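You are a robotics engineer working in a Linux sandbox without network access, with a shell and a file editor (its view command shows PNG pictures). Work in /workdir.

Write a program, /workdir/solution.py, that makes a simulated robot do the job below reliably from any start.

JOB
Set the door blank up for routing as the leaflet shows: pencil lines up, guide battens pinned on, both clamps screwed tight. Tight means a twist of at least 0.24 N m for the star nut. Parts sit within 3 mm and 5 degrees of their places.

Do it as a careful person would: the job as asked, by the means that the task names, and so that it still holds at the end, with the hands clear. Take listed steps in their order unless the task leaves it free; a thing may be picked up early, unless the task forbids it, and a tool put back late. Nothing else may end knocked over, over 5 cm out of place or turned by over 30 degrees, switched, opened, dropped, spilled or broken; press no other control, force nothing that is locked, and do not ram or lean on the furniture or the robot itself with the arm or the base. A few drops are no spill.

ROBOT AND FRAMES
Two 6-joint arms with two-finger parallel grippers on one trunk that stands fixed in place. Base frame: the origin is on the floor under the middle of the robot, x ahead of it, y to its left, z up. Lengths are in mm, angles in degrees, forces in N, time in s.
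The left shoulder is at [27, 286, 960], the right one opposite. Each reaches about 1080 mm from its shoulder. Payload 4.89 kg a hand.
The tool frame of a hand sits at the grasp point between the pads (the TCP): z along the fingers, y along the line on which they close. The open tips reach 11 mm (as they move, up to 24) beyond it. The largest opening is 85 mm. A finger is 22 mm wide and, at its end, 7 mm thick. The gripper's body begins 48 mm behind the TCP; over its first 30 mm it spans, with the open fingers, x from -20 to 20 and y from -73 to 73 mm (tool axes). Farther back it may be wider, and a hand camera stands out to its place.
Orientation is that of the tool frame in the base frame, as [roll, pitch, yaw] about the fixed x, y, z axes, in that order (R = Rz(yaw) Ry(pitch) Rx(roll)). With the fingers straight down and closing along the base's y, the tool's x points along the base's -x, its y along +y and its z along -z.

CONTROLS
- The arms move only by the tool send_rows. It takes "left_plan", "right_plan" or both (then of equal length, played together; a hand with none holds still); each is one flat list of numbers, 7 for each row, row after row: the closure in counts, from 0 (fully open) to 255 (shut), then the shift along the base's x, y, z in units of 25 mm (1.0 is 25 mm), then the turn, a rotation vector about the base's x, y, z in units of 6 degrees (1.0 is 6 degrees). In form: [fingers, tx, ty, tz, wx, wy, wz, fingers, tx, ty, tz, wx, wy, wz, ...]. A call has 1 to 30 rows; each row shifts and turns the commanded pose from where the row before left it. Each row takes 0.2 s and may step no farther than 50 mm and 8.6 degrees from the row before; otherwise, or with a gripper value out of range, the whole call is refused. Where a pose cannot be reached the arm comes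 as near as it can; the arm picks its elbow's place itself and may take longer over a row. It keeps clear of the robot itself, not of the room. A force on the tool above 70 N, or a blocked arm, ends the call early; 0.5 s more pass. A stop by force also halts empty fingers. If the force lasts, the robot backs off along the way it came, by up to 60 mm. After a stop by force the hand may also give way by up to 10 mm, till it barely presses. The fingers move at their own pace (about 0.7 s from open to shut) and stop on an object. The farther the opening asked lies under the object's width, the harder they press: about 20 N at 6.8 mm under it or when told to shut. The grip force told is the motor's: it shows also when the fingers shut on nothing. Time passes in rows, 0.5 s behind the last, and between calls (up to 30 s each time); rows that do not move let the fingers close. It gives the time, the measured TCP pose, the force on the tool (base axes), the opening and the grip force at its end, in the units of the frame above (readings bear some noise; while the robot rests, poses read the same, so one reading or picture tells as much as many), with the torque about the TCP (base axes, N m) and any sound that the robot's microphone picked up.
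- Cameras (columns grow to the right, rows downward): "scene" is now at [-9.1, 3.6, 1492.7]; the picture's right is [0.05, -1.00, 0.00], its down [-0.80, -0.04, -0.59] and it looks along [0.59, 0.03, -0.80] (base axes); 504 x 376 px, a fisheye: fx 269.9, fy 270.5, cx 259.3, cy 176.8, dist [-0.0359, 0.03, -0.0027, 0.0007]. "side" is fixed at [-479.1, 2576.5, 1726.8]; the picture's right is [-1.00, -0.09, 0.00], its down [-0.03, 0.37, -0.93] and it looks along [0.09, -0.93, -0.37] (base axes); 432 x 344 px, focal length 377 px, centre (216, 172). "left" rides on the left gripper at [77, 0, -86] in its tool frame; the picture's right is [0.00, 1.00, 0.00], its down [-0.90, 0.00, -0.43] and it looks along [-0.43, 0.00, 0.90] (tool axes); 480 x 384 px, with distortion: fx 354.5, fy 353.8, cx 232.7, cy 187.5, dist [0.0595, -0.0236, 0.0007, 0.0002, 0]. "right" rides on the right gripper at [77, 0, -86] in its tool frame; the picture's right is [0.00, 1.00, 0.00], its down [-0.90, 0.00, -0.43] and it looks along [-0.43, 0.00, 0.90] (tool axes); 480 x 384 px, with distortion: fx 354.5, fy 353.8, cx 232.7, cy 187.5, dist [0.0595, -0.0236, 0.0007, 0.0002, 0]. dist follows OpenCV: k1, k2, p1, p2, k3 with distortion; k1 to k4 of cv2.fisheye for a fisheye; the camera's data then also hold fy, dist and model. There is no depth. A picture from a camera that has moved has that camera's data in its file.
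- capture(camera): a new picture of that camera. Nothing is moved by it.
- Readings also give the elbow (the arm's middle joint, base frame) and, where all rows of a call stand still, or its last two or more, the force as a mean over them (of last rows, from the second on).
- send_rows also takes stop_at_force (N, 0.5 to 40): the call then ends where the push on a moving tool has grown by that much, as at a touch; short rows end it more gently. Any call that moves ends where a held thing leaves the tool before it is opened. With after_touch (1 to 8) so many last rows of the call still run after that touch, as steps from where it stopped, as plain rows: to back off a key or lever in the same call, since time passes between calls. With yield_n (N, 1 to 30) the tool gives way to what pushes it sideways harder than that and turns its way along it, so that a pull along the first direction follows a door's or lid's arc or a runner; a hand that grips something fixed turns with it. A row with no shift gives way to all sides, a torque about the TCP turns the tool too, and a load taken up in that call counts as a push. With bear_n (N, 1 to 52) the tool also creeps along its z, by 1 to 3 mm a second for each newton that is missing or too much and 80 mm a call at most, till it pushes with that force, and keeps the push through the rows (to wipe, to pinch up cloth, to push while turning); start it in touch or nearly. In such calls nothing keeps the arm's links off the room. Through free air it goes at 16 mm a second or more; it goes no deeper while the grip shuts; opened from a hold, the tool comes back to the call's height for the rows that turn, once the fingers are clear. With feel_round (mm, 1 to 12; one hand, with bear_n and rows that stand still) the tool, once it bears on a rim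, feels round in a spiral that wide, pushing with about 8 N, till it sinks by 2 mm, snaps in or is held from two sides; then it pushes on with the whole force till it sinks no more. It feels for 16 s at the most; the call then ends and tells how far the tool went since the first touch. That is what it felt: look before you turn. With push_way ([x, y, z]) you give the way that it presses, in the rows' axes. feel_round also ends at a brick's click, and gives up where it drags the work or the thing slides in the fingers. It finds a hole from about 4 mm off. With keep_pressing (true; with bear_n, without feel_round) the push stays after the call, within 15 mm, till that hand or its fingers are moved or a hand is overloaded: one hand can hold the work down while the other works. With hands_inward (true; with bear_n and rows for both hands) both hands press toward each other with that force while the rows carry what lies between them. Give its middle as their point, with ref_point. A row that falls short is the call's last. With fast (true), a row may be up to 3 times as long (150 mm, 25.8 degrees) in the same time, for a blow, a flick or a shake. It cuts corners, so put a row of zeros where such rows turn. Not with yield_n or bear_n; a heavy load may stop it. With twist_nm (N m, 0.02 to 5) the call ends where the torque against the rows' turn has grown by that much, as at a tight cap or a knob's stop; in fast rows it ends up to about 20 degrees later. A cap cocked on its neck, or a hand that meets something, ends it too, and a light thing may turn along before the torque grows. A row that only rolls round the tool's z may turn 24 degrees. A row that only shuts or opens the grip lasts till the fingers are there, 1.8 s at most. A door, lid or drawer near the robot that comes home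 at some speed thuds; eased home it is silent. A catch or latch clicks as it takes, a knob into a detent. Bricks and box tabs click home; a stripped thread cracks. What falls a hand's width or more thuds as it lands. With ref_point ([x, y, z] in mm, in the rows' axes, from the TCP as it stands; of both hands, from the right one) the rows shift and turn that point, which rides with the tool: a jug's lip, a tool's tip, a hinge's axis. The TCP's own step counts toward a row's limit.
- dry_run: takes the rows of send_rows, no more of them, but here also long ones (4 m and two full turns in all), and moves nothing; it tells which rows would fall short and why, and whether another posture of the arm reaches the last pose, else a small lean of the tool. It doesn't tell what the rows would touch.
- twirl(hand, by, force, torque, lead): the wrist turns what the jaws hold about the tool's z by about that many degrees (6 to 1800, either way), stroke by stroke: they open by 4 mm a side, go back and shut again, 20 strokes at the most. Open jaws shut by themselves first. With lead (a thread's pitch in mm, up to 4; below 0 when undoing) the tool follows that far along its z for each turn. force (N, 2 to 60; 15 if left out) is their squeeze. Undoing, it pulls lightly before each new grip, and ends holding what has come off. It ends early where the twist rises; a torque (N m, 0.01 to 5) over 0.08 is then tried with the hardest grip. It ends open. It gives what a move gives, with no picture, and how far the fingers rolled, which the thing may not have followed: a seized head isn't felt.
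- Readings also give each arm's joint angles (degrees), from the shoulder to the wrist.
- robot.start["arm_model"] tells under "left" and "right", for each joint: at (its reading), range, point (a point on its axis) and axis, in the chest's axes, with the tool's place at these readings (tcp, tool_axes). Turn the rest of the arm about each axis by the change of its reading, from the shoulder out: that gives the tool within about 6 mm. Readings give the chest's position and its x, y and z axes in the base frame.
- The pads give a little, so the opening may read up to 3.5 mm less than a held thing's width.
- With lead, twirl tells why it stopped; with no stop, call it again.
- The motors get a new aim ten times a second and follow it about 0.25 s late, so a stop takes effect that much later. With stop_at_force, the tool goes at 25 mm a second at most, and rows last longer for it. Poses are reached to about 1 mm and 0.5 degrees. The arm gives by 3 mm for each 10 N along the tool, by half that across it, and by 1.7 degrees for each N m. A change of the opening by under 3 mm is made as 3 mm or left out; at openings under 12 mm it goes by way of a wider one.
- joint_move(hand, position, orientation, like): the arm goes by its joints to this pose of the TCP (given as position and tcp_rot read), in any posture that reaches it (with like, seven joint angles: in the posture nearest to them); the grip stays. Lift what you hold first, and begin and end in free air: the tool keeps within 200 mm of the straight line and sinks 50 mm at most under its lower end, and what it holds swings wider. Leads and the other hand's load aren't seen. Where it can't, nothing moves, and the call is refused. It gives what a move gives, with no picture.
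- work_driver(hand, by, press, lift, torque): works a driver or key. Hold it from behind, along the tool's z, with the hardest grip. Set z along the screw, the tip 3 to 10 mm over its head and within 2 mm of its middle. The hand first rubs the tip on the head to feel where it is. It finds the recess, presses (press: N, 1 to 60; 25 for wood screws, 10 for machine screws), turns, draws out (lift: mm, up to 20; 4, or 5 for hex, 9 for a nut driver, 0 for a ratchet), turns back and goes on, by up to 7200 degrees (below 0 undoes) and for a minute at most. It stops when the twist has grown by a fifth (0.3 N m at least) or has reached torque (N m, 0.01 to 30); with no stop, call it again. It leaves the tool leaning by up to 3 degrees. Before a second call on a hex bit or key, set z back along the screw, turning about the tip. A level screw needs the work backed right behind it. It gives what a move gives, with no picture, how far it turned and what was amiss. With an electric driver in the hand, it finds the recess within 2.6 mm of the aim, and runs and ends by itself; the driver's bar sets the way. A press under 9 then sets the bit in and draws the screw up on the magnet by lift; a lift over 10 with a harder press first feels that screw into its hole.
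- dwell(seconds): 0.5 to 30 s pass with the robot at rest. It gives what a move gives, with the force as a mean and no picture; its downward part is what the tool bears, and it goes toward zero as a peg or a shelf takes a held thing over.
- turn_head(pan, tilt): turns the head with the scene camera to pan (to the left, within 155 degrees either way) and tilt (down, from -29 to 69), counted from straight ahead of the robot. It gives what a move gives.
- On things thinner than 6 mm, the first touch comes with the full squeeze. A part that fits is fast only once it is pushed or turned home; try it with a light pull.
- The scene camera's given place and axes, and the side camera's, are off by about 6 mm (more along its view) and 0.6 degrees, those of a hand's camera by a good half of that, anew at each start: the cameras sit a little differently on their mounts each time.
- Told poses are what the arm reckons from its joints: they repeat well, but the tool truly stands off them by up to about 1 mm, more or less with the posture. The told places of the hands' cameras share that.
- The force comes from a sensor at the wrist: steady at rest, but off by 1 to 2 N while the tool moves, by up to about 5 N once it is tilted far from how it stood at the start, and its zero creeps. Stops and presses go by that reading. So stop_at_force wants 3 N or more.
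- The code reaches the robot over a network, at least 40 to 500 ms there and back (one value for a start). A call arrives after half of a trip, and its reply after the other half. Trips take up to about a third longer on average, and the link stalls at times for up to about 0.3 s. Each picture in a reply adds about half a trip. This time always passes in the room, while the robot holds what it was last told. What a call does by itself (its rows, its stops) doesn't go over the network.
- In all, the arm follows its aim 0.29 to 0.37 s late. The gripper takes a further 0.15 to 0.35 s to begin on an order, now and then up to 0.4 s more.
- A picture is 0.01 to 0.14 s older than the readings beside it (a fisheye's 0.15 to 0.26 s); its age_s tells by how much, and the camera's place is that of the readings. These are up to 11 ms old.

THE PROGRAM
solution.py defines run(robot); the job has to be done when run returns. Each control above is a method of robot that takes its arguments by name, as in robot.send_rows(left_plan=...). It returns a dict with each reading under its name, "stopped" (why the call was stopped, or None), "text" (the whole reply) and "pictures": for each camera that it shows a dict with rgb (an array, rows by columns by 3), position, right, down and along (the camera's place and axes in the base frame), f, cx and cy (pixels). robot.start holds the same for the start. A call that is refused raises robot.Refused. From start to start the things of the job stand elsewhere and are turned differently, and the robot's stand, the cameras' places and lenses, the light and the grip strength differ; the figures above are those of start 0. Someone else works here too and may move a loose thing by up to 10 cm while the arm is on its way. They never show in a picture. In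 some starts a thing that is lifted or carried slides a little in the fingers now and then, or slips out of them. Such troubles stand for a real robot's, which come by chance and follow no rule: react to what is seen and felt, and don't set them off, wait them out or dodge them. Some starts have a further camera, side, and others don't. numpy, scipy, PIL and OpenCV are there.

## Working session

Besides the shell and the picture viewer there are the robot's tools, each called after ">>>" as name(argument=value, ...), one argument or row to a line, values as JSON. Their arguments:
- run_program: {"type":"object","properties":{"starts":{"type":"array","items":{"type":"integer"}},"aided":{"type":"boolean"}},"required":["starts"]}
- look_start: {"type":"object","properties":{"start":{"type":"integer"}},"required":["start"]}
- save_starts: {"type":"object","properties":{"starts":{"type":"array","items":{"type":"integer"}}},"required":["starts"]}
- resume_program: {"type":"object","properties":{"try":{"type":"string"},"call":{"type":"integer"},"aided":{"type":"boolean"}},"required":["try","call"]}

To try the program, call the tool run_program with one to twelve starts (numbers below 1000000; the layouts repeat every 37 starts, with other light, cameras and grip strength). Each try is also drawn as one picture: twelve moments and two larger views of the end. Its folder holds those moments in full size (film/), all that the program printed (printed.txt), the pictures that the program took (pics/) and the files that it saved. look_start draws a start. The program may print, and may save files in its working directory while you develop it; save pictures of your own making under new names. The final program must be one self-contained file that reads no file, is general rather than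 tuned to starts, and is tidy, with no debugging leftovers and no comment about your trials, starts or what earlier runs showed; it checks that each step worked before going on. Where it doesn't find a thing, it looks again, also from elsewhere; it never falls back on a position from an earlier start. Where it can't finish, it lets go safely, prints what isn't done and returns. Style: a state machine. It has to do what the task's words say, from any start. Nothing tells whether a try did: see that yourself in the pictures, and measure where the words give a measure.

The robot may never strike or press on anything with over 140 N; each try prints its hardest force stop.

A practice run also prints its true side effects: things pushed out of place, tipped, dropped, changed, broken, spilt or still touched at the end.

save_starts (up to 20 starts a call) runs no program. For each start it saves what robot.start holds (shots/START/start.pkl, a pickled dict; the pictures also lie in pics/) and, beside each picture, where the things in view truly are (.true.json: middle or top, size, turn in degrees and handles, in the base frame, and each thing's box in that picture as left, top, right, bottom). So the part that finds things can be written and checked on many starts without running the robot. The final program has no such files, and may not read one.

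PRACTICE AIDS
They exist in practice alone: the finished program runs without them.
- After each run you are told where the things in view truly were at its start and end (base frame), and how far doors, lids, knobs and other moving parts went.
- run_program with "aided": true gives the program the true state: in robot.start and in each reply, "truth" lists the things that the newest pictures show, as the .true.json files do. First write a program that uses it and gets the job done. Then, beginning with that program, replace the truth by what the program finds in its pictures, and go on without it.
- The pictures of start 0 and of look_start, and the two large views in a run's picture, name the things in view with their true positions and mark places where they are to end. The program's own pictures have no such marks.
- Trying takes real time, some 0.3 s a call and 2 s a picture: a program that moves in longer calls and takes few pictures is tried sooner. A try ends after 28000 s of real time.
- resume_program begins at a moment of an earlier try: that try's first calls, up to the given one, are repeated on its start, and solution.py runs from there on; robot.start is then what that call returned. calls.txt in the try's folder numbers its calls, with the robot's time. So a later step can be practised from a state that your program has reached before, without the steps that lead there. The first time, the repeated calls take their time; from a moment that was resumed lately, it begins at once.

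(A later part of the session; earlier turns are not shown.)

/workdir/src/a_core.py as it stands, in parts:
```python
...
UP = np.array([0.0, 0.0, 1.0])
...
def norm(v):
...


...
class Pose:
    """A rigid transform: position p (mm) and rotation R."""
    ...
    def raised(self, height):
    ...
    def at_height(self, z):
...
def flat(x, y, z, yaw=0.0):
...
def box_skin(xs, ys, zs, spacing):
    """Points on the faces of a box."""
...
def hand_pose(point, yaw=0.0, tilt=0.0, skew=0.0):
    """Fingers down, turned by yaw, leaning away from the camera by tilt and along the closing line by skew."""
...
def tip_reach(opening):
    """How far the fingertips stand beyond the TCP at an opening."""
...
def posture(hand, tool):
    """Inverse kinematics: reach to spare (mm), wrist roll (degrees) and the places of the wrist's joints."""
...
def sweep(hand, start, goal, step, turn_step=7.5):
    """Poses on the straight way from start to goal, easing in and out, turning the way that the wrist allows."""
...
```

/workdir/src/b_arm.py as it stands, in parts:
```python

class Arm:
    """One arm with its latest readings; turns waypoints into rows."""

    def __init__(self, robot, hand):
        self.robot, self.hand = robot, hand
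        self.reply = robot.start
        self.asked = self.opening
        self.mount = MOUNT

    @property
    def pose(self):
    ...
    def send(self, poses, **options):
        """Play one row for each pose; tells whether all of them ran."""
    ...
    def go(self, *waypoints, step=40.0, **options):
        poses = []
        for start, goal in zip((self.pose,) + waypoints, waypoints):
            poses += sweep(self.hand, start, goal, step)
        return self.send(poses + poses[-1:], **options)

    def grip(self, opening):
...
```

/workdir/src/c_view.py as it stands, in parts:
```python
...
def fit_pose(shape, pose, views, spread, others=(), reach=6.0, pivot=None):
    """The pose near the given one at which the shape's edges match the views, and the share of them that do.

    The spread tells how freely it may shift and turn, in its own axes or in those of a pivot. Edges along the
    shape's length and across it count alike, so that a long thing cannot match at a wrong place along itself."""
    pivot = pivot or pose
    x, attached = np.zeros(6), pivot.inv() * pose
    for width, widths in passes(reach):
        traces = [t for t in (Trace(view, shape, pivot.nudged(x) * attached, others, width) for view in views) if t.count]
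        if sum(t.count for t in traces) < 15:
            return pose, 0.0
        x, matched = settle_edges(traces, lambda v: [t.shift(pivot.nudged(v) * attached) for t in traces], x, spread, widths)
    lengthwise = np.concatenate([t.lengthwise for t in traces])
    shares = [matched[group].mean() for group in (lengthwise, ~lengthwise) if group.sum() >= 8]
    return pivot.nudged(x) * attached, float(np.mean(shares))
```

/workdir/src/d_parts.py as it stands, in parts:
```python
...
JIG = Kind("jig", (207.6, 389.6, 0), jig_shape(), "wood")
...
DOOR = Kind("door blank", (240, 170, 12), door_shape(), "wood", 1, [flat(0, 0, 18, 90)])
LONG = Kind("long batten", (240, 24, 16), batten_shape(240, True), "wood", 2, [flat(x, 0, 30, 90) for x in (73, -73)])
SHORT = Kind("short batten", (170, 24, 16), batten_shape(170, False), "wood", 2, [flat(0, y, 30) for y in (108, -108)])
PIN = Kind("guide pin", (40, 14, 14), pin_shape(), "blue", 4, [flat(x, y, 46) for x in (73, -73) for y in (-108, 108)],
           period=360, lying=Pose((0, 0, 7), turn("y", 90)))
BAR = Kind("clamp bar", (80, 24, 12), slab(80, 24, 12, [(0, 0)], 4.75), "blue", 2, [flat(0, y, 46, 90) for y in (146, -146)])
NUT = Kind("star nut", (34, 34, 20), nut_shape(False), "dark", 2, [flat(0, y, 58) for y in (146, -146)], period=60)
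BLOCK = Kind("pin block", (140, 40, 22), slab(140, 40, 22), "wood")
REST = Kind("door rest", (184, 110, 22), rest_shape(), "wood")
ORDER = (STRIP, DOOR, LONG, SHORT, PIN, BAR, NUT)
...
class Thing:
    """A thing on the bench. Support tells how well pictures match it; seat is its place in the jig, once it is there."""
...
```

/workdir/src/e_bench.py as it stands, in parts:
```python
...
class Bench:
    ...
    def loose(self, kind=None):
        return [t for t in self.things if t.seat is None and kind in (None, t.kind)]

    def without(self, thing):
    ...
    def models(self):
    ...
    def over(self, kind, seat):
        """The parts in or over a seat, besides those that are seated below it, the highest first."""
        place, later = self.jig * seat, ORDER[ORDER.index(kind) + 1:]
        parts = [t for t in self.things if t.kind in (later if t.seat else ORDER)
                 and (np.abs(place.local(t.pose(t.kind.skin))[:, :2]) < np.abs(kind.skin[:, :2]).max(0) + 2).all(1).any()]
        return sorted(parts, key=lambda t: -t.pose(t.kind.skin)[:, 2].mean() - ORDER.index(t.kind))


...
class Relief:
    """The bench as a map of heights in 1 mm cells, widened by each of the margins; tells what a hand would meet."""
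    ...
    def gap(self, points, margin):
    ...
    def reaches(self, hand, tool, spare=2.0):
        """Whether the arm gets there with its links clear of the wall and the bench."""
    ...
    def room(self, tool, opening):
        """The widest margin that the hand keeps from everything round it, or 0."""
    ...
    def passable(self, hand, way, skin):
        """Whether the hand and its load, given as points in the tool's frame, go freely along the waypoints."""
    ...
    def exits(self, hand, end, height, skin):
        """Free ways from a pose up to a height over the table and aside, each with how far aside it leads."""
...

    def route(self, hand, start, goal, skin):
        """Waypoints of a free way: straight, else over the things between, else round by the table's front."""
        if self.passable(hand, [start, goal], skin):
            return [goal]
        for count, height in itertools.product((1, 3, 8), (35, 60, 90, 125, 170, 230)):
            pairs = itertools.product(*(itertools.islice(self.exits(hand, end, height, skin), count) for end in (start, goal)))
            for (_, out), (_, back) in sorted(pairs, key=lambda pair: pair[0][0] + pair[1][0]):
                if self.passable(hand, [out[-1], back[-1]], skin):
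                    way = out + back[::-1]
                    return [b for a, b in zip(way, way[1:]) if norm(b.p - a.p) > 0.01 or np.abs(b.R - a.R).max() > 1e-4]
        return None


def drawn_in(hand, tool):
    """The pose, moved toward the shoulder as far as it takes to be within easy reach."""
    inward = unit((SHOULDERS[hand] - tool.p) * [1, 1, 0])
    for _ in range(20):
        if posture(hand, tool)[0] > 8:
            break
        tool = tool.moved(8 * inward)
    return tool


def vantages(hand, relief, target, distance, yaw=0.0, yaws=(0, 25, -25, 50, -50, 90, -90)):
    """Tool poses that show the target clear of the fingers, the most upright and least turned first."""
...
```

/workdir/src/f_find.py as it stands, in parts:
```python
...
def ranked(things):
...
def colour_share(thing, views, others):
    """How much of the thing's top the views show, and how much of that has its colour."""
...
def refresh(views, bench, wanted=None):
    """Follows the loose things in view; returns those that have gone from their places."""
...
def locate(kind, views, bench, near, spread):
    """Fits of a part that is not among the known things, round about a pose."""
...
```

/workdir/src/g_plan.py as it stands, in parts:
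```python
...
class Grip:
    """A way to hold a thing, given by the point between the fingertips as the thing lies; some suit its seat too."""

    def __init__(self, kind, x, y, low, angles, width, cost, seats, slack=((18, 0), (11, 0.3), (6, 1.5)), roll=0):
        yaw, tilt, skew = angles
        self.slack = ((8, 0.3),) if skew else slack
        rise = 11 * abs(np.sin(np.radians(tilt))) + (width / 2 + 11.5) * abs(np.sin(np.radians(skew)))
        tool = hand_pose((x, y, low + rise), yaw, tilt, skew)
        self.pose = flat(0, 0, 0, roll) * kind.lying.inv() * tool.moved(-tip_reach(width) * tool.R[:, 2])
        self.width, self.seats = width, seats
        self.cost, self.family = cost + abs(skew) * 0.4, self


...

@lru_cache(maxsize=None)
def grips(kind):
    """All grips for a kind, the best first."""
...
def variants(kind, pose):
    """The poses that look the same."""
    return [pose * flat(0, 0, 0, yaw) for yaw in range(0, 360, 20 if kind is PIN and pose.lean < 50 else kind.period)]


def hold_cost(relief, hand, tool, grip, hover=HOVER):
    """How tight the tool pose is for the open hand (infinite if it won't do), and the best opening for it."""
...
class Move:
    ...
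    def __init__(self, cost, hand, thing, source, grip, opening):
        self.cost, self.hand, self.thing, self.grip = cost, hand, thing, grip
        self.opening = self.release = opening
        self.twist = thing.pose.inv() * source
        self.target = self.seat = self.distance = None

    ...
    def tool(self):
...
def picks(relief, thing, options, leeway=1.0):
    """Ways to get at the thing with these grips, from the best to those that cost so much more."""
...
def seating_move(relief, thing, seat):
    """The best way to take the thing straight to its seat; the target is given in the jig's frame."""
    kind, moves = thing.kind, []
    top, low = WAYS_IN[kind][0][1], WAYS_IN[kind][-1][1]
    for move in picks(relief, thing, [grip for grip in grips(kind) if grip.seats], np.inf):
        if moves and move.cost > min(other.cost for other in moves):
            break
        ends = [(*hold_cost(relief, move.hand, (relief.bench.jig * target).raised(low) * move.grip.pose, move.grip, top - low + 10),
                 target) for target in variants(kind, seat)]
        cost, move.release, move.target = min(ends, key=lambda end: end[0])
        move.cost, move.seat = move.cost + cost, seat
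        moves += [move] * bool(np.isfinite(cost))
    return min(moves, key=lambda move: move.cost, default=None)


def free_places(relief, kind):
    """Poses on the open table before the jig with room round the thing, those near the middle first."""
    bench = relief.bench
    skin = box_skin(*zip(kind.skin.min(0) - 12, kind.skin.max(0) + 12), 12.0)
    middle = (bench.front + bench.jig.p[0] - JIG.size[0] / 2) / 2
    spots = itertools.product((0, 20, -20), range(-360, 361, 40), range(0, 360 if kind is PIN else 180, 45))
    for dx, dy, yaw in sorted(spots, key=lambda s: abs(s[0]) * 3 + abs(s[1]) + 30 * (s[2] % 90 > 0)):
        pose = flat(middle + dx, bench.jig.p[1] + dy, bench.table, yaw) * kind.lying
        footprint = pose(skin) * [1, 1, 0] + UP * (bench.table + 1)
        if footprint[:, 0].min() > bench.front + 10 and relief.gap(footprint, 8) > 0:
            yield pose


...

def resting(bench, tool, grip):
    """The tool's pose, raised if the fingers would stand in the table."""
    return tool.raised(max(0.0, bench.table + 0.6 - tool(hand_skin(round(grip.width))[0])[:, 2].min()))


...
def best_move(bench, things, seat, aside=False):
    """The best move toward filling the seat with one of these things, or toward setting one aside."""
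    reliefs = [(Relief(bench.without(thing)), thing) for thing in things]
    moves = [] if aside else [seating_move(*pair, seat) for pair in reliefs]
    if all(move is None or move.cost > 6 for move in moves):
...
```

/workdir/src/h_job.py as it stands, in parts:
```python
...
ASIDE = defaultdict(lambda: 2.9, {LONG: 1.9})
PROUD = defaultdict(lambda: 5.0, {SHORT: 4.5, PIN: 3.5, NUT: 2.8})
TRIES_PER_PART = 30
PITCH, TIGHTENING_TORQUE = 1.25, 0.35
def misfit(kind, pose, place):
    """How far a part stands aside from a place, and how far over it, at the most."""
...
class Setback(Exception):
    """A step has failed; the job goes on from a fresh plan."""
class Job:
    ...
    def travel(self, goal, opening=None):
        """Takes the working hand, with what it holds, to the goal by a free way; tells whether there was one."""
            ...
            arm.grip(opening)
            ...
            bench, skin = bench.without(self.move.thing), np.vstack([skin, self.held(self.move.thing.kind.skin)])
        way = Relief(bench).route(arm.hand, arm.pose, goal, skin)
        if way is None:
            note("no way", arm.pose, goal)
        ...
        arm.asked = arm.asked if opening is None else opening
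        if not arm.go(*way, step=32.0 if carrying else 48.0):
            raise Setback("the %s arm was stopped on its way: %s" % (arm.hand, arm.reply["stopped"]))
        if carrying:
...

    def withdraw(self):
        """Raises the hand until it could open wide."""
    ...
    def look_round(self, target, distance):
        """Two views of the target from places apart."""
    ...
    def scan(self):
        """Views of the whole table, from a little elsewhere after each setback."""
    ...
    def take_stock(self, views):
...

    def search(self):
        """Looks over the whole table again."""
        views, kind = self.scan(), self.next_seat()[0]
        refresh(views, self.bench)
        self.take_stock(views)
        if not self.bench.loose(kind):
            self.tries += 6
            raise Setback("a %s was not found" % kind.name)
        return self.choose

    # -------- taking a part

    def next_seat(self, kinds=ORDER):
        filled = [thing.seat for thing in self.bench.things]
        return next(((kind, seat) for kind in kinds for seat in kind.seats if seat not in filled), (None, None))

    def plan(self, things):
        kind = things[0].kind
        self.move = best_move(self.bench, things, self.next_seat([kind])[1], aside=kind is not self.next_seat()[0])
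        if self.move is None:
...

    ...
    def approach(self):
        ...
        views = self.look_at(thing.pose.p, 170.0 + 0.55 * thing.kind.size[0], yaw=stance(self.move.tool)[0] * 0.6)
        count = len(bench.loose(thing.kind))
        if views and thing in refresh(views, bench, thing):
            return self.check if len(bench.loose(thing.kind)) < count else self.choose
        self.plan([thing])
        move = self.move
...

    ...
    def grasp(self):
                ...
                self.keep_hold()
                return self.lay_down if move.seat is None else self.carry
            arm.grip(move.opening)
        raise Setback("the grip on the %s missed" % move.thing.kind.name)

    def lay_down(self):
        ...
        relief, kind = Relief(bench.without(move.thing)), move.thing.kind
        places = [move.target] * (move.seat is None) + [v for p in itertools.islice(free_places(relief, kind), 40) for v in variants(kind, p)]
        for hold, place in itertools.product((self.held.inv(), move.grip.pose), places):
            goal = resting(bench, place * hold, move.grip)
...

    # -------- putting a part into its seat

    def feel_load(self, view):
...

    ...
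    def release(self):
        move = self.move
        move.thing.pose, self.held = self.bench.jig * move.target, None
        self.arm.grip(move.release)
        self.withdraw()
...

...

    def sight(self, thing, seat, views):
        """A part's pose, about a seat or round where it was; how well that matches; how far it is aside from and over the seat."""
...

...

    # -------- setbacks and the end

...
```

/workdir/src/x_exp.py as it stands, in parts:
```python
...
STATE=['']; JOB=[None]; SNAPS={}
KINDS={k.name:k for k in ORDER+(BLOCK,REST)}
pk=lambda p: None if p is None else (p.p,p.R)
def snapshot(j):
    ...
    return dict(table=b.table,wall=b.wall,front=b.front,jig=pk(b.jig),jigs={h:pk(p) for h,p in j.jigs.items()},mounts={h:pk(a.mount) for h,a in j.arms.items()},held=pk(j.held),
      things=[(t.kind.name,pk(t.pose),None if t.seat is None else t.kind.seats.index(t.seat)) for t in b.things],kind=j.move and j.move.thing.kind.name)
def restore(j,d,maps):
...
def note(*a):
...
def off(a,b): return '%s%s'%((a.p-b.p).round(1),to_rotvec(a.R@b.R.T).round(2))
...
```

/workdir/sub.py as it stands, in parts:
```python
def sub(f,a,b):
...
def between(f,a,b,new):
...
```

```bash
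cd /workdir && cat > e1.py <<'E'
from sub import *
sub('c_view.py','float(np.mean(shares))','float(np.mean(shares)) * min(1.0, len(matched) / 40)')
# rows along waypoints
sub('b_arm.py','''        poses = []
        for start, goal in zip((self.pose,) + waypoints, waypoints):
            poses += sweep(self.hand, start, goal, step)
        return self.send(poses + poses[-1:], **options)
''','''        return self.send(rows_along(self.hand, (self.pose,) + waypoints, step) + [waypoints[-1]], **options)
''')
sub('b_arm.py','''

class Arm:''','''

def rows_along(hand, way, step):
    return [tool for start, goal in zip(way, way[1:]) for tool in sweep(hand, start, goal, step)]


def without_repeats(way):
    return way[:1] + [b for a, b in zip(way, way[1:]) if norm(b.p - a.p) > 0.01 or np.abs(b.R - a.R).max() > 1e-4]


class Arm:''')
between('e_bench.py','    def route(','def drawn_in(','''    def route(self, hand, start, goal, skin):
        """Waypoints of a free way: straight, else over the things between, else round by the table's front."""
        if self.passable(hand, [start, goal], skin):
            return [start, goal]
        for count, height in itertools.product((1, 3, 8), (35, 60, 90, 125, 170, 230)):
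            pairs = itertools.product(*(itertools.islice(self.exits(hand, end, height, skin), count) for end in (start, goal)))
            for (_, out), (_, back) in sorted(pairs, key=lambda pair: pair[0][0] + pair[1][0]):
                if self.passable(hand, [out[-1], back[-1]], skin):
                    return without_repeats(out + back[::-1])
        return None

    def low_rows(self, hand, way, skin):
        """Rows along the way, lowered to pass just over what stands under them, so that a load has not far to fall."""
        rows = way[:1] + rows_along(hand, way, 32.0)
        heights, loads = np.array([tool.p[2] for tool in rows]), np.array([tool(skin) for tool in rows])
        along = np.r_[0, norm(np.diff(loads[..., :2], axis=0)).max(1).clip(0, 30).cumsum()]
        spare = np.minimum([self.gap(load, 8) - 12 for load in loads], loads[..., 2].min(1) - self.bench.table - 36).clip(0)
        spare[[0, -1]] = 0
        needed = (heights - spare - (np.abs(along[:, None] - along) - 30).clip(0)).max(1)
        low = without_repeats([tool.at_height(z) for tool, z in zip(rows, np.minimum(heights, needed))])
        return (low if self.passable(hand, low, skin) else rows)[1:]


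''')
sub('e_bench.py','kind in (None, t.kind)]','kind in (None, t.kind.proper)]')
sub('e_bench.py','if t.kind in (later if','if t.kind.proper in (later if')
sub('e_bench.py','ORDER.index(t.kind))','ORDER.index(t.kind.proper))')

# grips
sub('g_plan.py','''as the thing lies; some suit its seat too."""

    def __init__(self, kind, x, y, low, angles, width, cost, seats,''','''as the thing lies.

    A direct grip serves to seat the part or, where it has fallen over, to right it."""

    def __init__(self, kind, x, y, low, angles, width, cost, direct,''')
sub('g_plan.py','self.width, self.seats = width, seats','self.width, self.direct = width, direct')
between('g_plan.py','@lru_cache(maxsize=None)\ndef grips(kind):','@lru_cache(maxsize=None)\ndef shoves','''TILTS = [(tilt, (tilt / 18) ** 2) for tilt in (0, 8, 15, 22, 30, 38, 45, -8, -15, -22, -30, -40)]


def pin_grips():
    """By the head from behind, which seats it; else across, end to end, by the head's two faces, or standing."""
    found = [Grip(PIN, 7 - 11 * np.cos(np.radians(tilt)), 0, 0.3, (0, tilt, 0), 14, abs(tilt + 45) / 10, True)
             for tilt in (-45, -38, -52)]
    found += [Grip(PIN, x, 0, 1.5, (yaw, tilt, 0), 14 if x > -10 else 6, cost + extra, False)
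              for x, extra in ((7, 0), (12, 1), (2, 1), (16, 1.8), (-2, 1.8), (-14, 2), (-20, 2.5), (-26, 3.5))
              for yaw in (0, 180) for tilt, cost in TILTS if abs(tilt) < 25]
    endwise = [(-6, y, 1.8, 0, 40, 3 + y / 4) for y in (0, 4)] + [(7, 14.6, 1.8, 0, 14, 6)]
    endwise += [(7, y, 9.7 - 0.44 * skew, skew, 14, 3 + y / 4) for y in (0, 4, 7, 9) for skew in (0, 6, 12)]
    found += [Grip(PIN, x, side * y, low, (way * 90, 0, way * skew), width, cost + extra, False, roll=roll)
              for x, y, low, skew, width, extra in endwise for side in SIGNS for way in SIGNS
              for roll, cost in TILTS if abs(roll) < 35]
    return found + [Grip(PIN, x, 0, low, (yaw, tilt * np.cos(np.radians(yaw)), 0), 14, 2 + x / 5, False)
                    for x, low in ((3, -4), (6, -4), (3, 0), (6, 0)) for yaw in (0, 180) for tilt in (-65, -85)]


def slat_grips(kind):
    """Across a strip, batten or bar, anywhere along it."""
    length, width, _ = kind.size
    least, most = {LONG: 38, SHORT: 5}.get(kind, 0), length / 2 + (3 if kind.period == 180 else -30)
    offsets = [offset for offset in least + 12 * np.arange(-15, 15) if abs(offset) < most]
    return [Grip(kind, -offset, 0, 1.8, (yaw, tilt, skew), width, cost + (offset / (length / 4)) ** 2,
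                 kind in ORDER and skew == 0 and -25 < tilt < 35 and least <= offset < min(least + 38, length / 2 - 12))
            for offset in offsets for yaw in range(0, kind.period, 180) for tilt, cost in TILTS for skew in (0, 7, -7, 13, -13)]


def righting_grips(kind):
    """Grips that leave the wrist enough swing to turn a fallen part back."""
    length, width, height = kind.size
    if kind.proper is NUT:
        return [Grip(kind, -8, 0, 1.0, (0, -62, 0), 34.8, 0, True)]
    if height > width:
        return [Grip(kind, x * length, 0, 13, (yaw, tilt, 0), width, cost + 4 * abs(x), True)
                for x in (0, 0.15, -0.15) for yaw in (0, 180) for tilt, cost in TILTS if abs(tilt) < 20]
    return [Grip(kind, length / 2 - 38, 0, 1.8, (0, -50, 0), width, 0, True)]


@lru_cache(maxsize=None)
def grips(kind):
    """All grips for a kind, the best first."""
    if kind is DOOR:
        found = [Grip(kind, 0, 0, 2.0, (90, tilt, 0), 28, cost, True, ((14.5, 0),)) for tilt, cost in TILTS if abs(tilt) < 25]
    elif kind.proper is NUT:
        found = [Grip(kind, 0, 0, max(2.0, 7 - abs(tilt) / 5) if kind is NUT else 1.5, (0, tilt, 0), 34.8, cost,
                      kind is NUT and tilt == 0) for tilt, cost in TILTS]
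    else:
        found = pin_grips() if kind is PIN else slat_grips(kind)
    return sorted(found + ([] if kind in ORDER else righting_grips(kind)), key=lambda grip: grip.cost)


''')
sub('g_plan.py','''    return [pose * flat(0, 0, 0, yaw) for yaw in range(0, 360, 20 if kind is PIN and pose.lean < 50 else kind.period)]''',
'''    round_thing = kind is PIN and pose.lean < 50 or kind is NUT and pose.lean > 20
    return [pose * flat(0, 0, 0, yaw) for yaw in range(0, 360, 20 if round_thing else kind.period)]''')
sub('g_plan.py','self.target = self.seat = self.distance = None','self.target = self.seat = self.distance = self.way = None')
sub('g_plan.py','if grip.seats], np.inf)','if grip.direct], np.inf)')
between('g_plan.py','def free_places(','def resting(','''def free_places(relief, kind, near):
    """Poses on the open table along its front with room round the thing, those near a pose first."""
    bench = relief.bench
    skin = box_skin(*zip(kind.skin.min(0) - 12, kind.skin.max(0) + 12), 12.0)
    middle = (bench.front + bench.jig.p[0] - JIG.size[0] / 2) / 2
    spots = itertools.product((0, 20, -20), bench.jig.p[1] + np.arange(-360, 361, 40), range(0, 360 if kind.period > 180 else 180, 45))
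    for dx, y, yaw in sorted(spots, key=lambda s: abs(s[0] - 5) * 3 + abs(s[1] - near.p[1]) + 30 * (s[2] % 90 > 0)):
        pose = flat(middle + dx, y, bench.table, yaw) * kind.lying
        footprint = pose(skin) * [1, 1, 0] + UP * (bench.table + 1)
        if footprint[:, 0].min() > bench.front + 10 and relief.gap(footprint, 8) > 0:
            yield pose


def righting_way(bench, kind, place, grip):
    """Tool poses that set a fallen part down on a place, turned far enough to come to lie better.

    An upturned batten goes end over end: its far end trails on the table while it swings between the pads."""
    length, width, height = kind.size
    if kind.proper is NUT or height > width:
        goal = resting(bench, place * kind.righted * grip.pose, grip)
        return [goal.raised(20), goal]
    way = []
    for angle in range(20, 91, 10):
        sin, cos = np.sin(np.radians(angle)), np.cos(np.radians(angle))
        pivot = (length / 2 + (90 - angle) / 4 - (length - 30) * sin, 0, (length - 30) * cos + 14 * sin)
        way.append(place * hand_pose(pivot, 0, np.interp(angle, (45, 90), (60, 25))) * Pose((0, 0, 9 - tip_reach(width))))
    return [way[0].raised(15)] + way[1:]


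def righting_move(relief, thing):
    """A way to turn a part that has fallen over and to lay it on a free place."""
    kind, plans = thing.kind, []
    starts = picks(relief, thing, [grip for grip in grips(kind) if grip.direct], 2.0)[:6]
    for rank, place in enumerate(itertools.islice(free_places(relief, kind.proper, thing.pose), 16) if starts else ()):
        for move, target in itertools.product(starts, variants(kind.proper, place)):
            way = righting_way(relief.bench, kind, target, move.grip)
            cost, release = hold_cost(relief, move.hand, way[-1], move.grip)
            if all(relief.reaches(move.hand, tool, 8.0) and relief.room(tool, move.grip.width) > 2 for tool in way):
                plans.append((move.cost + cost + 0.05 * rank, move, target, way, release))
    cost, move, *plan = min(plans, key=lambda plan: plan[0], default=(np.inf, None))
    if not np.isfinite(cost):
        return None
    move.cost, (move.target, move.way, move.release) = cost, plan
    return move


def direct_move(relief, thing, seat):
    return seating_move(relief, thing, seat) if thing.kind in ORDER else righting_move(relief, thing)


def staging_move(relief, thing, seat):
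    """A way to lay the thing down where a direct grip can be had."""
    kind, bench, plans = thing.kind, relief.bench, []
    starts = picks(relief, thing, grips(kind))[:4]
    for place in free_places(relief, kind, thing.pose) if starts else ():
        options = [(move.cost + hold_cost(relief, move.hand, resting(bench, target * move.grip.pose, move.grip), move.grip)[0],
                    move, target)
                   for move in starts for target in variants(kind, place)]
        cost, move, target = min(options, key=lambda option: option[0])
        onward = np.isfinite(cost) and direct_move(relief, Thing(kind, place), seat)
        if onward:
            plans.append((cost + onward.cost + 0.05 * len(plans), move, target))
        if len(plans) == 8:
            break
    if not plans:
        return None
    cost, move, move.target = min(plans, key=lambda plan: plan[0])
    move.cost = cost + 2
    return move


''')
sub('g_plan.py','[] if aside else [seating_move(*pair, seat)','[] if aside else [direct_move(*pair, seat)')

# job
sub('h_job.py','''        way = Relief(bench).route(arm.hand, arm.pose, goal, skin)
''','''        relief = Relief(bench)
        way = relief.route(arm.hand, arm.pose, goal, skin)
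''')
sub('h_job.py','''        if not arm.go(*way, step=32.0 if carrying else 48.0):
''','''        rows = relief.low_rows(arm.hand, way, skin) if carrying else rows_along(arm.hand, way, 48.0)
        if not arm.send(rows + [goal]):
''')
between('h_job.py','    def search(self):','    # -------- taking a part','''    def search(self):
        """Looks over the whole table again, and then on the jig."""
        bench, views, kind = self.bench, self.scan(), self.next_seat()[0]
        refresh(views, bench)
        self.take_stock(views)
        if not bench.loose(kind):
            found = locate(kind, self.look_round(bench.jig((0, 0, 30)), 420.0), bench, bench.jig, 150.0)
            bench.things += [thing for thing in ranked(found)[:1] if thing.support > FOUND[kind] - 0.08]
        if not bench.loose(kind):
            self.tries += 6
            raise Setback("a %s was not found" % kind.name)
        return self.choose

''')
sub('h_job.py','''TRIES_PER_PART = 30''','''FOUND = defaultdict(lambda: 0.8, {PIN: 0.53})
TRIES_PER_PART = 30''')
sub('h_job.py','''        kind = things[0].kind
''','''        kind = things[0].kind.proper
''')
sub('h_job.py','''        count = len(bench.loose(thing.kind))
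        if views and thing in refresh(views, bench, thing):
            return self.check if len(bench.loose(thing.kind)) < count else self.choose
''','''        count = len(bench.loose(thing.kind.proper))
        if views and thing in refresh(views, bench, thing):
            return self.check if len(bench.loose(thing.kind.proper)) < count else self.choose
''')
sub('h_job.py','''                return self.lay_down if move.seat is None else self.carry
''','''                return self.carry if move.seat else self.turn_over if move.way else self.lay_down
''')
sub('h_job.py','''        places = [move.target] * (move.seat is None) + [v for p in itertools.islice(free_places(relief, kind), 40) for v in variants(kind, p)]
''','''        others = itertools.islice(free_places(relief, kind, arm.pose), 40)
        places = [move.target] * (move.seat is None) + [place for other in others for place in variants(kind, other)]
''')
sub('h_job.py','''    # -------- putting a part into its seat
''','''    def turn_over(self):
        """Sets a part that had fallen over down again, turned back, and draws the fingers out from under it."""
        move, arm = self.move, self.arm
        if not self.travel(move.way[0]):
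            raise Setback("there was no way to turn the %s over" % move.thing.kind.name)
        went = arm.go(*move.way[1:], step=12.0, stop_at_force=15.0)
        note("turned", went, off(arm.pose, move.way[-1]), arm.force, arm.opening)
        move.thing.pose, self.held = move.target, None
        arm.grip(move.release)
        arm.go(arm.pose * Pose((0, 0, -25)), step=10.0)
        self.withdraw()
        return self.check

    # -------- putting a part into its seat
''')
sub('h_job.py','''        move.thing.pose, self.held = self.bench.jig * move.target, None
''','''        move.thing.pose, move.placed, self.held = self.bench.jig * move.target, True, None
''')
sub('g_plan.py','''self.distance = self.way = None
''','''self.distance = self.way = None
        self.placed = False
''')
between('h_job.py','    def sight(self','    # -------- setbacks and the end','''    def sight(self, thing, seat, views, spread=70.0):
        """A part as the views show it, about a seat or round where it was, and how far it is aside from and over the seat."""
        rest, kind, fits = self.bench.without(thing), thing.kind.proper, [Thing(thing.kind, thing.pose)]
        if seat:
            others = rest.models()
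            jig, _ = fit_pose(JIG.shape, self.jigs[self.arm.hand], views, (0.6, 0.6, 0.4, 0, 0, 0.1), others[1:] + [thing.model], 4.0)
            starts = [(kind, flat(0, 0, z) * spin) for z in ((0, 7, 13) if kind in (PIN, NUT) else (0,)) for spin in kind.rests[:4]]
            starts += [(kind.postures[1], flat(0, 0, z)) for z in (0, 8) if kind in (LONG, SHORT)]
            freedom = (2, 2, 2, 1, 1, 8) if kind is NUT else (2, 2, 2, 0.7, 1.5, 1)
            fits += [Thing(posture, *fit_pose(posture.shape, jig * seat * start, views, freedom, others)) for posture, start in starts]
        if views and not self.tight and ranked(fits)[0].support < 0.85:
            fits += ranked(locate(kind, views, rest, thing.pose, spread))[:1]
        seen = ranked(fits)[0]
        note("SIGHT", kind.name, kind.postures.index(seen.kind), off(seen.pose, jig * seat) if seat else seen.pose, np.array([fit.support for fit in fits[1:]]))
        return (seen, *(misfit(kind, seen.pose, jig * seat) if seat and seen.kind is kind else (np.inf, np.inf)))

    def review(self, views):
        """Seated parts that have been knocked aside count as loose again, with those that lie on them."""
        bench = self.bench
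        for thing in [t for t in bench.things if t.seat and t.kind in (LONG, SHORT, BAR) and t is not self.move.thing]:
            above = [t for t in bench.over(thing.kind, thing.seat) if t.seat] if thing.seat else ()
            if (thing.seat and not any(t.kind in (PIN, NUT) for t in above)
                    and colour_share(thing, views, bench.without(thing).models())[0] > 0.6):
                seen, aside, _ = self.sight(thing, thing.seat, views)
                if seen.support > 0.75 and aside > ASIDE[thing.kind] and norm(seen.pose.p - thing.pose.p) > 1.5:
                    note("KNOCKED", aside)
                    thing.kind, thing.pose = seen.kind, seen.pose
                    for loosened in [thing] + above:
                        loosened.seat = None

    def inspect(self):
        self.review(self.look_round(self.bench.jig((0, 0, 30)), 380.0))
        return self.check

    def check(self):
        """Looks where the part has come to rest: in its seat, part way in, or somewhere about."""
        move, bench, thing, kind = self.move, self.bench, self.move.thing, self.move.thing.kind.proper
        seat = move.seat if move.seat and norm(thing.pose.p[:2] - (bench.jig * move.seat).p[:2]) < 60 else None
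        sure, sightings = min(FOUND[kind], 0.65 if move.placed else 1.0), []
        for distance, spread in ((200.0 + 0.5 * kind.size[0], 70.0), (320.0 + 0.4 * kind.size[0], 110.0), (480.0, 150.0)):
            views = self.look_round(thing.pose.p, distance)
            sightings.append(self.sight(thing, seat, views, spread))
            seen, aside, over = max(sightings, key=lambda sighting: sighting[0].support)
            if seen.support > sure:
                break
        bench.things = bench.without(thing).things
        if seen.support < sure - 0.08:
            raise Setback("the %s was not found again" % kind.name)
        thing.kind, thing.pose = seen.kind, seen.pose
        bench.things.append(thing)
        self.review(views)
        if aside < ASIDE[kind] and over < PROUD[kind] and (self.tight or kind is not NUT):
            thing.pose, thing.seat, self.tries = seen.pose if kind is NUT else bench.jig * seat, seat, 0
            bench.failed_grips.clear()
        elif aside < ASIDE[kind] and (kind is NUT or kind is PIN and bench.failed_grips[move.grip.family] < 2):
            self.tries += 5
            bench.failed_grips[move.grip.family] += 1
            return self.screw if kind is NUT else self.push_home
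        return self.choose

''')
sub('x_exp.py',"KINDS={k.name:k for k in ORDER+(BLOCK,REST)}","KINDS={k.name+'*'*i:p for k in ORDER+(BLOCK,REST) for i,p in enumerate(k.postures)}; KNAME={p:n for n,p in KINDS.items()}")
sub('x_exp.py',"things=[(t.kind.name,","things=[(KNAME[t.kind],")
sub('x_exp.py',"kind=j.move and j.move.thing.kind.name","kind=j.move and KNAME[j.move.thing.kind]")
E
python3 e1.py; sed -i "s/^KINDS={k.name:k for k in ORDER+(BLOCK,REST)}/KINDS={k.name+'*'*i:p for k in ORDER+(BLOCK,REST) for i,p in enumerate(k.postures)}/" dev.py; cat mkresume.py t26.py; ./build.sh src/x_exp.py
```

```text
import sys,pickle,zlib,base64
SN,maps=pickle.loads(zlib.decompress(open(sys.argv[1]+'/snaps.pkl','rb').read())); c=int(sys.argv[2])
plain=lambda x: x.tolist() if hasattr(x,'tolist') else {k:plain(v) for k,v in x.items()} if isinstance(x,dict) else type(x)(plain(v) for v in x) if isinstance(x,(list,tuple)) else x
open('src/y_resume.py','w').write('RESUME[0]=%r\n'%base64.b85encode(zlib.compress(pickle.dumps((c,plain(SN[c]),maps)),9)))
exec(open('dev.py').read())
import sys,time
def plan_all(b):
    log=[]
    for k in ORDER:
        for seat in k.seats:
            for n in range(4):
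                if not b.loose(k): break
                m=best_move(b,b.loose(k),seat)
                if m is None: log.append('FAIL %s %s'%(k.name,[(t.pose.p.round()[:2],round(t.pose.yaw)) for t in b.loose(k)])); b.things.remove(b.loose(k)[0]); break
                st=stance(m.tool).round(); 
                if m.seat is None or m.cost>4: log.append('%s%s:%s c%.1f t%d s%d o%d'%('>%d/%d/%d'%(m.grip.family[1],m.grip.steer,m.distance) if m.distance else '~' if m.seat is None else '',k.name.split()[-1 if k not in(LONG,SHORT,DOOR) else 0],m.hand[0],m.cost,st[1],st[2],m.opening))
                if m.seat is None: m.thing.pose=m.target or m.shoved(m.distance)[1]; continue
                if k is DOOR: b.things.append(Thing(REST,m.thing.pose.at_height(740)))
                m.thing.pose=b.jig*m.target; m.thing.seat=seat; break
    return log
if __name__=='__main__':
  ims=[]
  for R in sorted(glob.glob('runs/014_*'),key=lambda r:int(r.split('start')[1])):
    b=load_bench(R,call=min(pickle.loads(zlib.decompress(open(R+'/snaps.pkl','rb').read()))[0])); t0=time.time()
    im=mapimg(b); cv2.putText(im,R.split('start')[1],(5,25),0,.8,(255,255,255),2); ims.append(cv2.resize(im,None,fx=.7,fy=.7,interpolation=cv2.INTER_AREA))
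    log=plan_all(b); print(R,'%.0fs'%(time.time()-t0),' | '.join(log),flush=True)
  grid(ims,'v/a.png',3)
2130 solution.py
```

```bash
cd /workdir && wc -l src/*.py && cat src/a_core.py src/b_arm.py
```

```text
   178 src/a_core.py
    55 src/b_arm.py
   249 src/c_view.py
   182 src/d_parts.py
   160 src/e_bench.py
   403 src/f_find.py
   299 src/g_plan.py
   540 src/h_job.py
    64 src/x_exp.py
     1 src/y_resume.py
    21 src/z_drop.py
     2 src/z_survey.py
    15 src/z_try.py
  2169 total
import copy
import itertools
from collections import Counter, defaultdict
from functools import cached_property, lru_cache

import cv2
import numpy as np
from scipy.spatial.transform import Rotation

# ---------------------------------------------------------------- geometry

HANDS = ("left", "right")
UP = np.array([0.0, 0.0, 1.0])


def turn(axis, degrees):
    """Rotation matrix about the x, y or z axis."""
    c, s = np.cos(np.radians(degrees)), np.sin(np.radians(degrees))
    i, j = {"x": (1, 2), "y": (2, 0), "z": (0, 1)}[axis]
    m = np.eye(3)
    m[i, i], m[i, j], m[j, i], m[j, j] = c, -s, s, c
    return m


def from_rotvec(degrees):
    return cv2.Rodrigues(np.radians(np.asarray(degrees, float)))[0]


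def to_rotvec(matrix):
    return Rotation.from_matrix(matrix).as_rotvec(degrees=True)


def wrap(degrees, period=360.0):
    return (degrees + period / 2) % period - period / 2


def norm(v):
    return np.linalg.norm(v, axis=-1)


def unit(v):
    return v / norm(v)[..., None]


def cross(a, b):
    return np.array([a[1] * b[2] - a[2] * b[1], a[2] * b[0] - a[0] * b[2], a[0] * b[1] - a[1] * b[0]])


class Pose:
    """A rigid transform: position p (mm) and rotation R."""

    def __init__(self, p=(0, 0, 0), R=None):
        self.p = np.array(p, float)
        self.R = np.eye(3) if R is None else np.array(R, float)

    def __mul__(self, other):
        return Pose(self.p + self.R @ other.p, self.R @ other.R)

    def __call__(self, points):
        return np.asarray(points, float) @ self.R.T + self.p

    def inv(self):
        return Pose(-self.R.T @ self.p, self.R.T)

    def local(self, points):
        return (np.asarray(points, float) - self.p) @ self.R

    def moved(self, shift):
        return Pose(self.p + shift, self.R)

    def raised(self, height):
        return self.moved(UP * height)

    def at_height(self, z):
        return self.raised(z - self.p[2])

    def nudged(self, change):
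        """Shifted (mm) and turned (degrees) in its own axes."""
        return self * Pose(change[:3], from_rotvec(change[3:6]))

    @property
    def yaw(self):
        return float(np.degrees(np.arctan2(self.R[1, 0], self.R[0, 0])))

    @property
    def lean(self):
        return float(np.degrees(np.arccos(np.clip(self.R[2, 2], -1, 1))))

    def __repr__(self):
        return "(%.1f, %.1f, %.1f; yaw %.2f, lean %.2f)" % (*self.p, self.yaw, self.lean)


def flat(x, y, z, yaw=0.0):
    return Pose((x, y, z), turn("z", yaw))


def box_skin(xs, ys, zs, spacing):
    """Points on the faces of a box."""
    axes = [np.linspace(a, b, max(2, int(np.ceil(abs(b - a) / spacing)) + 1)) for a, b in (xs, ys, zs)]
    points = np.stack(np.meshgrid(*axes, indexing="ij"), -1).reshape(-1, 3)
    return points[((points == points[0]) | (points == points[-1])).any(1)]


# ---------------------------------------------------------------- the robot's build

DOWN = np.diag([-1.0, 1.0, -1.0])
MOUNT = Pose((77, 0, -86.4), turn("y", -25.5) @ turn("z", 90))
SHOULDERS = {"left": np.array([60.0, 420.0, 960.0]), "right": np.array([60.0, -420.0, 960.0])}
ROLL_LIMIT = 170.0
LINK_RADIUS = 70.0


def hand_pose(point, yaw=0.0, tilt=0.0, skew=0.0):
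    """Fingers down, turned by yaw, leaning away from the camera by tilt and along the closing line by skew."""
    return Pose(point, turn("z", yaw) @ turn("y", -tilt) @ turn("x", skew) @ DOWN)


def stance(tool):
    """Yaw, tilt and skew of a tool pose."""
    return Rotation.from_matrix(tool.R @ DOWN).as_euler("ZYX", degrees=True) * [1, -1, 1]


def tip_reach(opening):
    """How far the fingertips stand beyond the TCP at an opening."""
    return np.sqrt(57.5 ** 2 - (opening / 2 - 5.7) ** 2) - 32.8


def posture(hand, tool):
    """Inverse kinematics: reach to spare (mm), wrist roll (degrees) and the places of the wrist's joints."""
    side = 1.0 if hand == "left" else -1.0
    base, z = SHOULDERS[hand], tool.R[:, 2]
    wrist = tool.p - 242.0 * z
    w = wrist - base
    heading = np.arctan2(w[1], w[0]) + side * np.arcsin(min(1.0, 134.0 / np.hypot(w[0], w[1])))
    inward = side * np.array([np.sin(heading), -np.cos(heading), 0.0])
    link = side * unit(cross(inward, z))
    knuckle = wrist - 100.0 * link
    fore = knuckle - 127.0 * inward
    roll = np.degrees(np.arctan2(link @ tool.R[:, 1], -link @ tool.R[:, 0]))
    return 817.0 - norm(fore - base), -roll, np.array([fore, knuckle, wrist])


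@lru_cache(maxsize=None)
def hand_skin(opening):
    """Points on the fingers and on the rest of the hand, in the tool's frame."""
    tip, y = tip_reach(opening), opening / 2
    finger = np.vstack([box_skin((-11, 11), (y, y + 7.5), (tip - 7, tip), 2.5),
                        box_skin((-11, 11), (y, y + 13.5), (tip - 38, tip - 6), 4.0)])
    links = np.vstack([box_skin((-15, 15), (y, y + 28), (tip - 50, tip - 39), 9.0),
                       box_skin((-17, 17), (y, min(y + 40, 75)), (tip - 70, tip - 50), 12.0),
                       box_skin((-19, 19), (0, 75), (-92, tip - 70), 14.0)])
    body = np.vstack([box_skin((-20, 20), (-25, 25), (-70, -48), 14.0), box_skin((-36, 36), (-36, 36), (-200, -100), 18.0),
                      box_skin((62, 100), (-13, 13), (-114, -82), 13.0), box_skin((-57, -35), (-16, 16), (-120, -80), 14.0)])
    return np.vstack([finger, finger * [1, -1, 1]]), np.vstack([links, links * [1, -1, 1], body])


ANY_OPENING = np.vstack([part for opening in (0, 28, 56, 85) for part in hand_skin(opening)])


def finger_pieces(opening):
    """Convex pieces that enclose the finger on the tool's +y side."""
    tip, y = tip_reach(opening), opening / 2
    profile = ((0, 11, 0, 7.5), (5, 11, 0, 8), (7, 11, 0, 13.5), (35, 11, 0, 14), (42, 15, 0, 30), (56, 19, -0.4 * y, 38),
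               (80, 20, -0.7 * y, 52))
    rims = [[(x, y + side, tip - up) for x in (-half, half) for side in (inner, outer)]
            for up, half, inner, outer in profile]
    return [np.array(a + b) for a, b in zip(rims, rims[1:])]


def sweep(hand, start, goal, step, turn_step=7.5):
    """Poses on the straight way from start to goal, easing in and out, turning the way that the wrist allows."""
    a, b = stance(start), stance(goal)
    change = b - a
    roll_change = posture(hand, goal)[1] - posture(hand, start)[1]
    change[0] = wrap(change[0] - roll_change) + roll_change
    rows = max(norm(goal.p - start.p) / step, np.abs(change).sum() / turn_step)
    weights = np.r_[0.5, np.ones(int(np.ceil(rows - 1))), 0.5] if rows > 0.5 else np.ones(1)
    return [hand_pose(start.p + t * (goal.p - start.p), *(a + t * change)) for t in np.cumsum(weights) / weights.sum()]


def rows_along(hand, way, step):
    return [tool for start, goal in zip(way, way[1:]) for tool in sweep(hand, start, goal, step)]


def without_repeats(way):
    return way[:1] + [b for a, b in zip(way, way[1:]) if norm(b.p - a.p) > 0.01 or np.abs(b.R - a.R).max() > 1e-4]


class Arm:
    """One arm with its latest readings; turns waypoints into rows."""

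    def __init__(self, robot, hand):
        self.robot, self.hand = robot, hand
        self.reply = robot.start
        self.asked = self.opening
        self.mount = MOUNT

    @property
    def pose(self):
        angles = self.reply[self.hand + "_tcp_rot"]
        return Pose(self.reply[self.hand + "_position"], Rotation.from_euler("xyz", angles, degrees=True).as_matrix())

    @property
    def opening(self):
        return self.reply[self.hand + "_gripper_width"]

    @property
    def force(self):
        return np.array(self.reply[self.hand + "_contact_force"], float)

    def send(self, poses, **options):
        """Play one row for each pose; tells whether all of them ran."""
        counts = float(np.clip((85.0 - self.asked) * 3.0, 0, 255))
        last = self.pose
        for first in range(0, len(poses), 30):
            plan = []
            for pose in poses[first:first + 30]:
                plan += [counts, *(pose.p - last.p) / 25.0, *to_rotvec(pose.R @ last.R.T) / 6.0]
                last = pose
            self.reply = self.robot.send_rows(**{self.hand + "_plan": [float(v) for v in plan]}, **options)
            if self.reply["stopped"]:
                return False
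        return True

    def go(self, *waypoints, step=40.0, **options):
        return self.send(rows_along(self.hand, (self.pose,) + waypoints, step) + [waypoints[-1]], **options)

    def grip(self, opening):
        self.asked = opening
        self.send([self.pose] * 2)

    def look(self):
        return View(self.robot.capture(camera=self.hand)["pictures"][self.hand], self)
```

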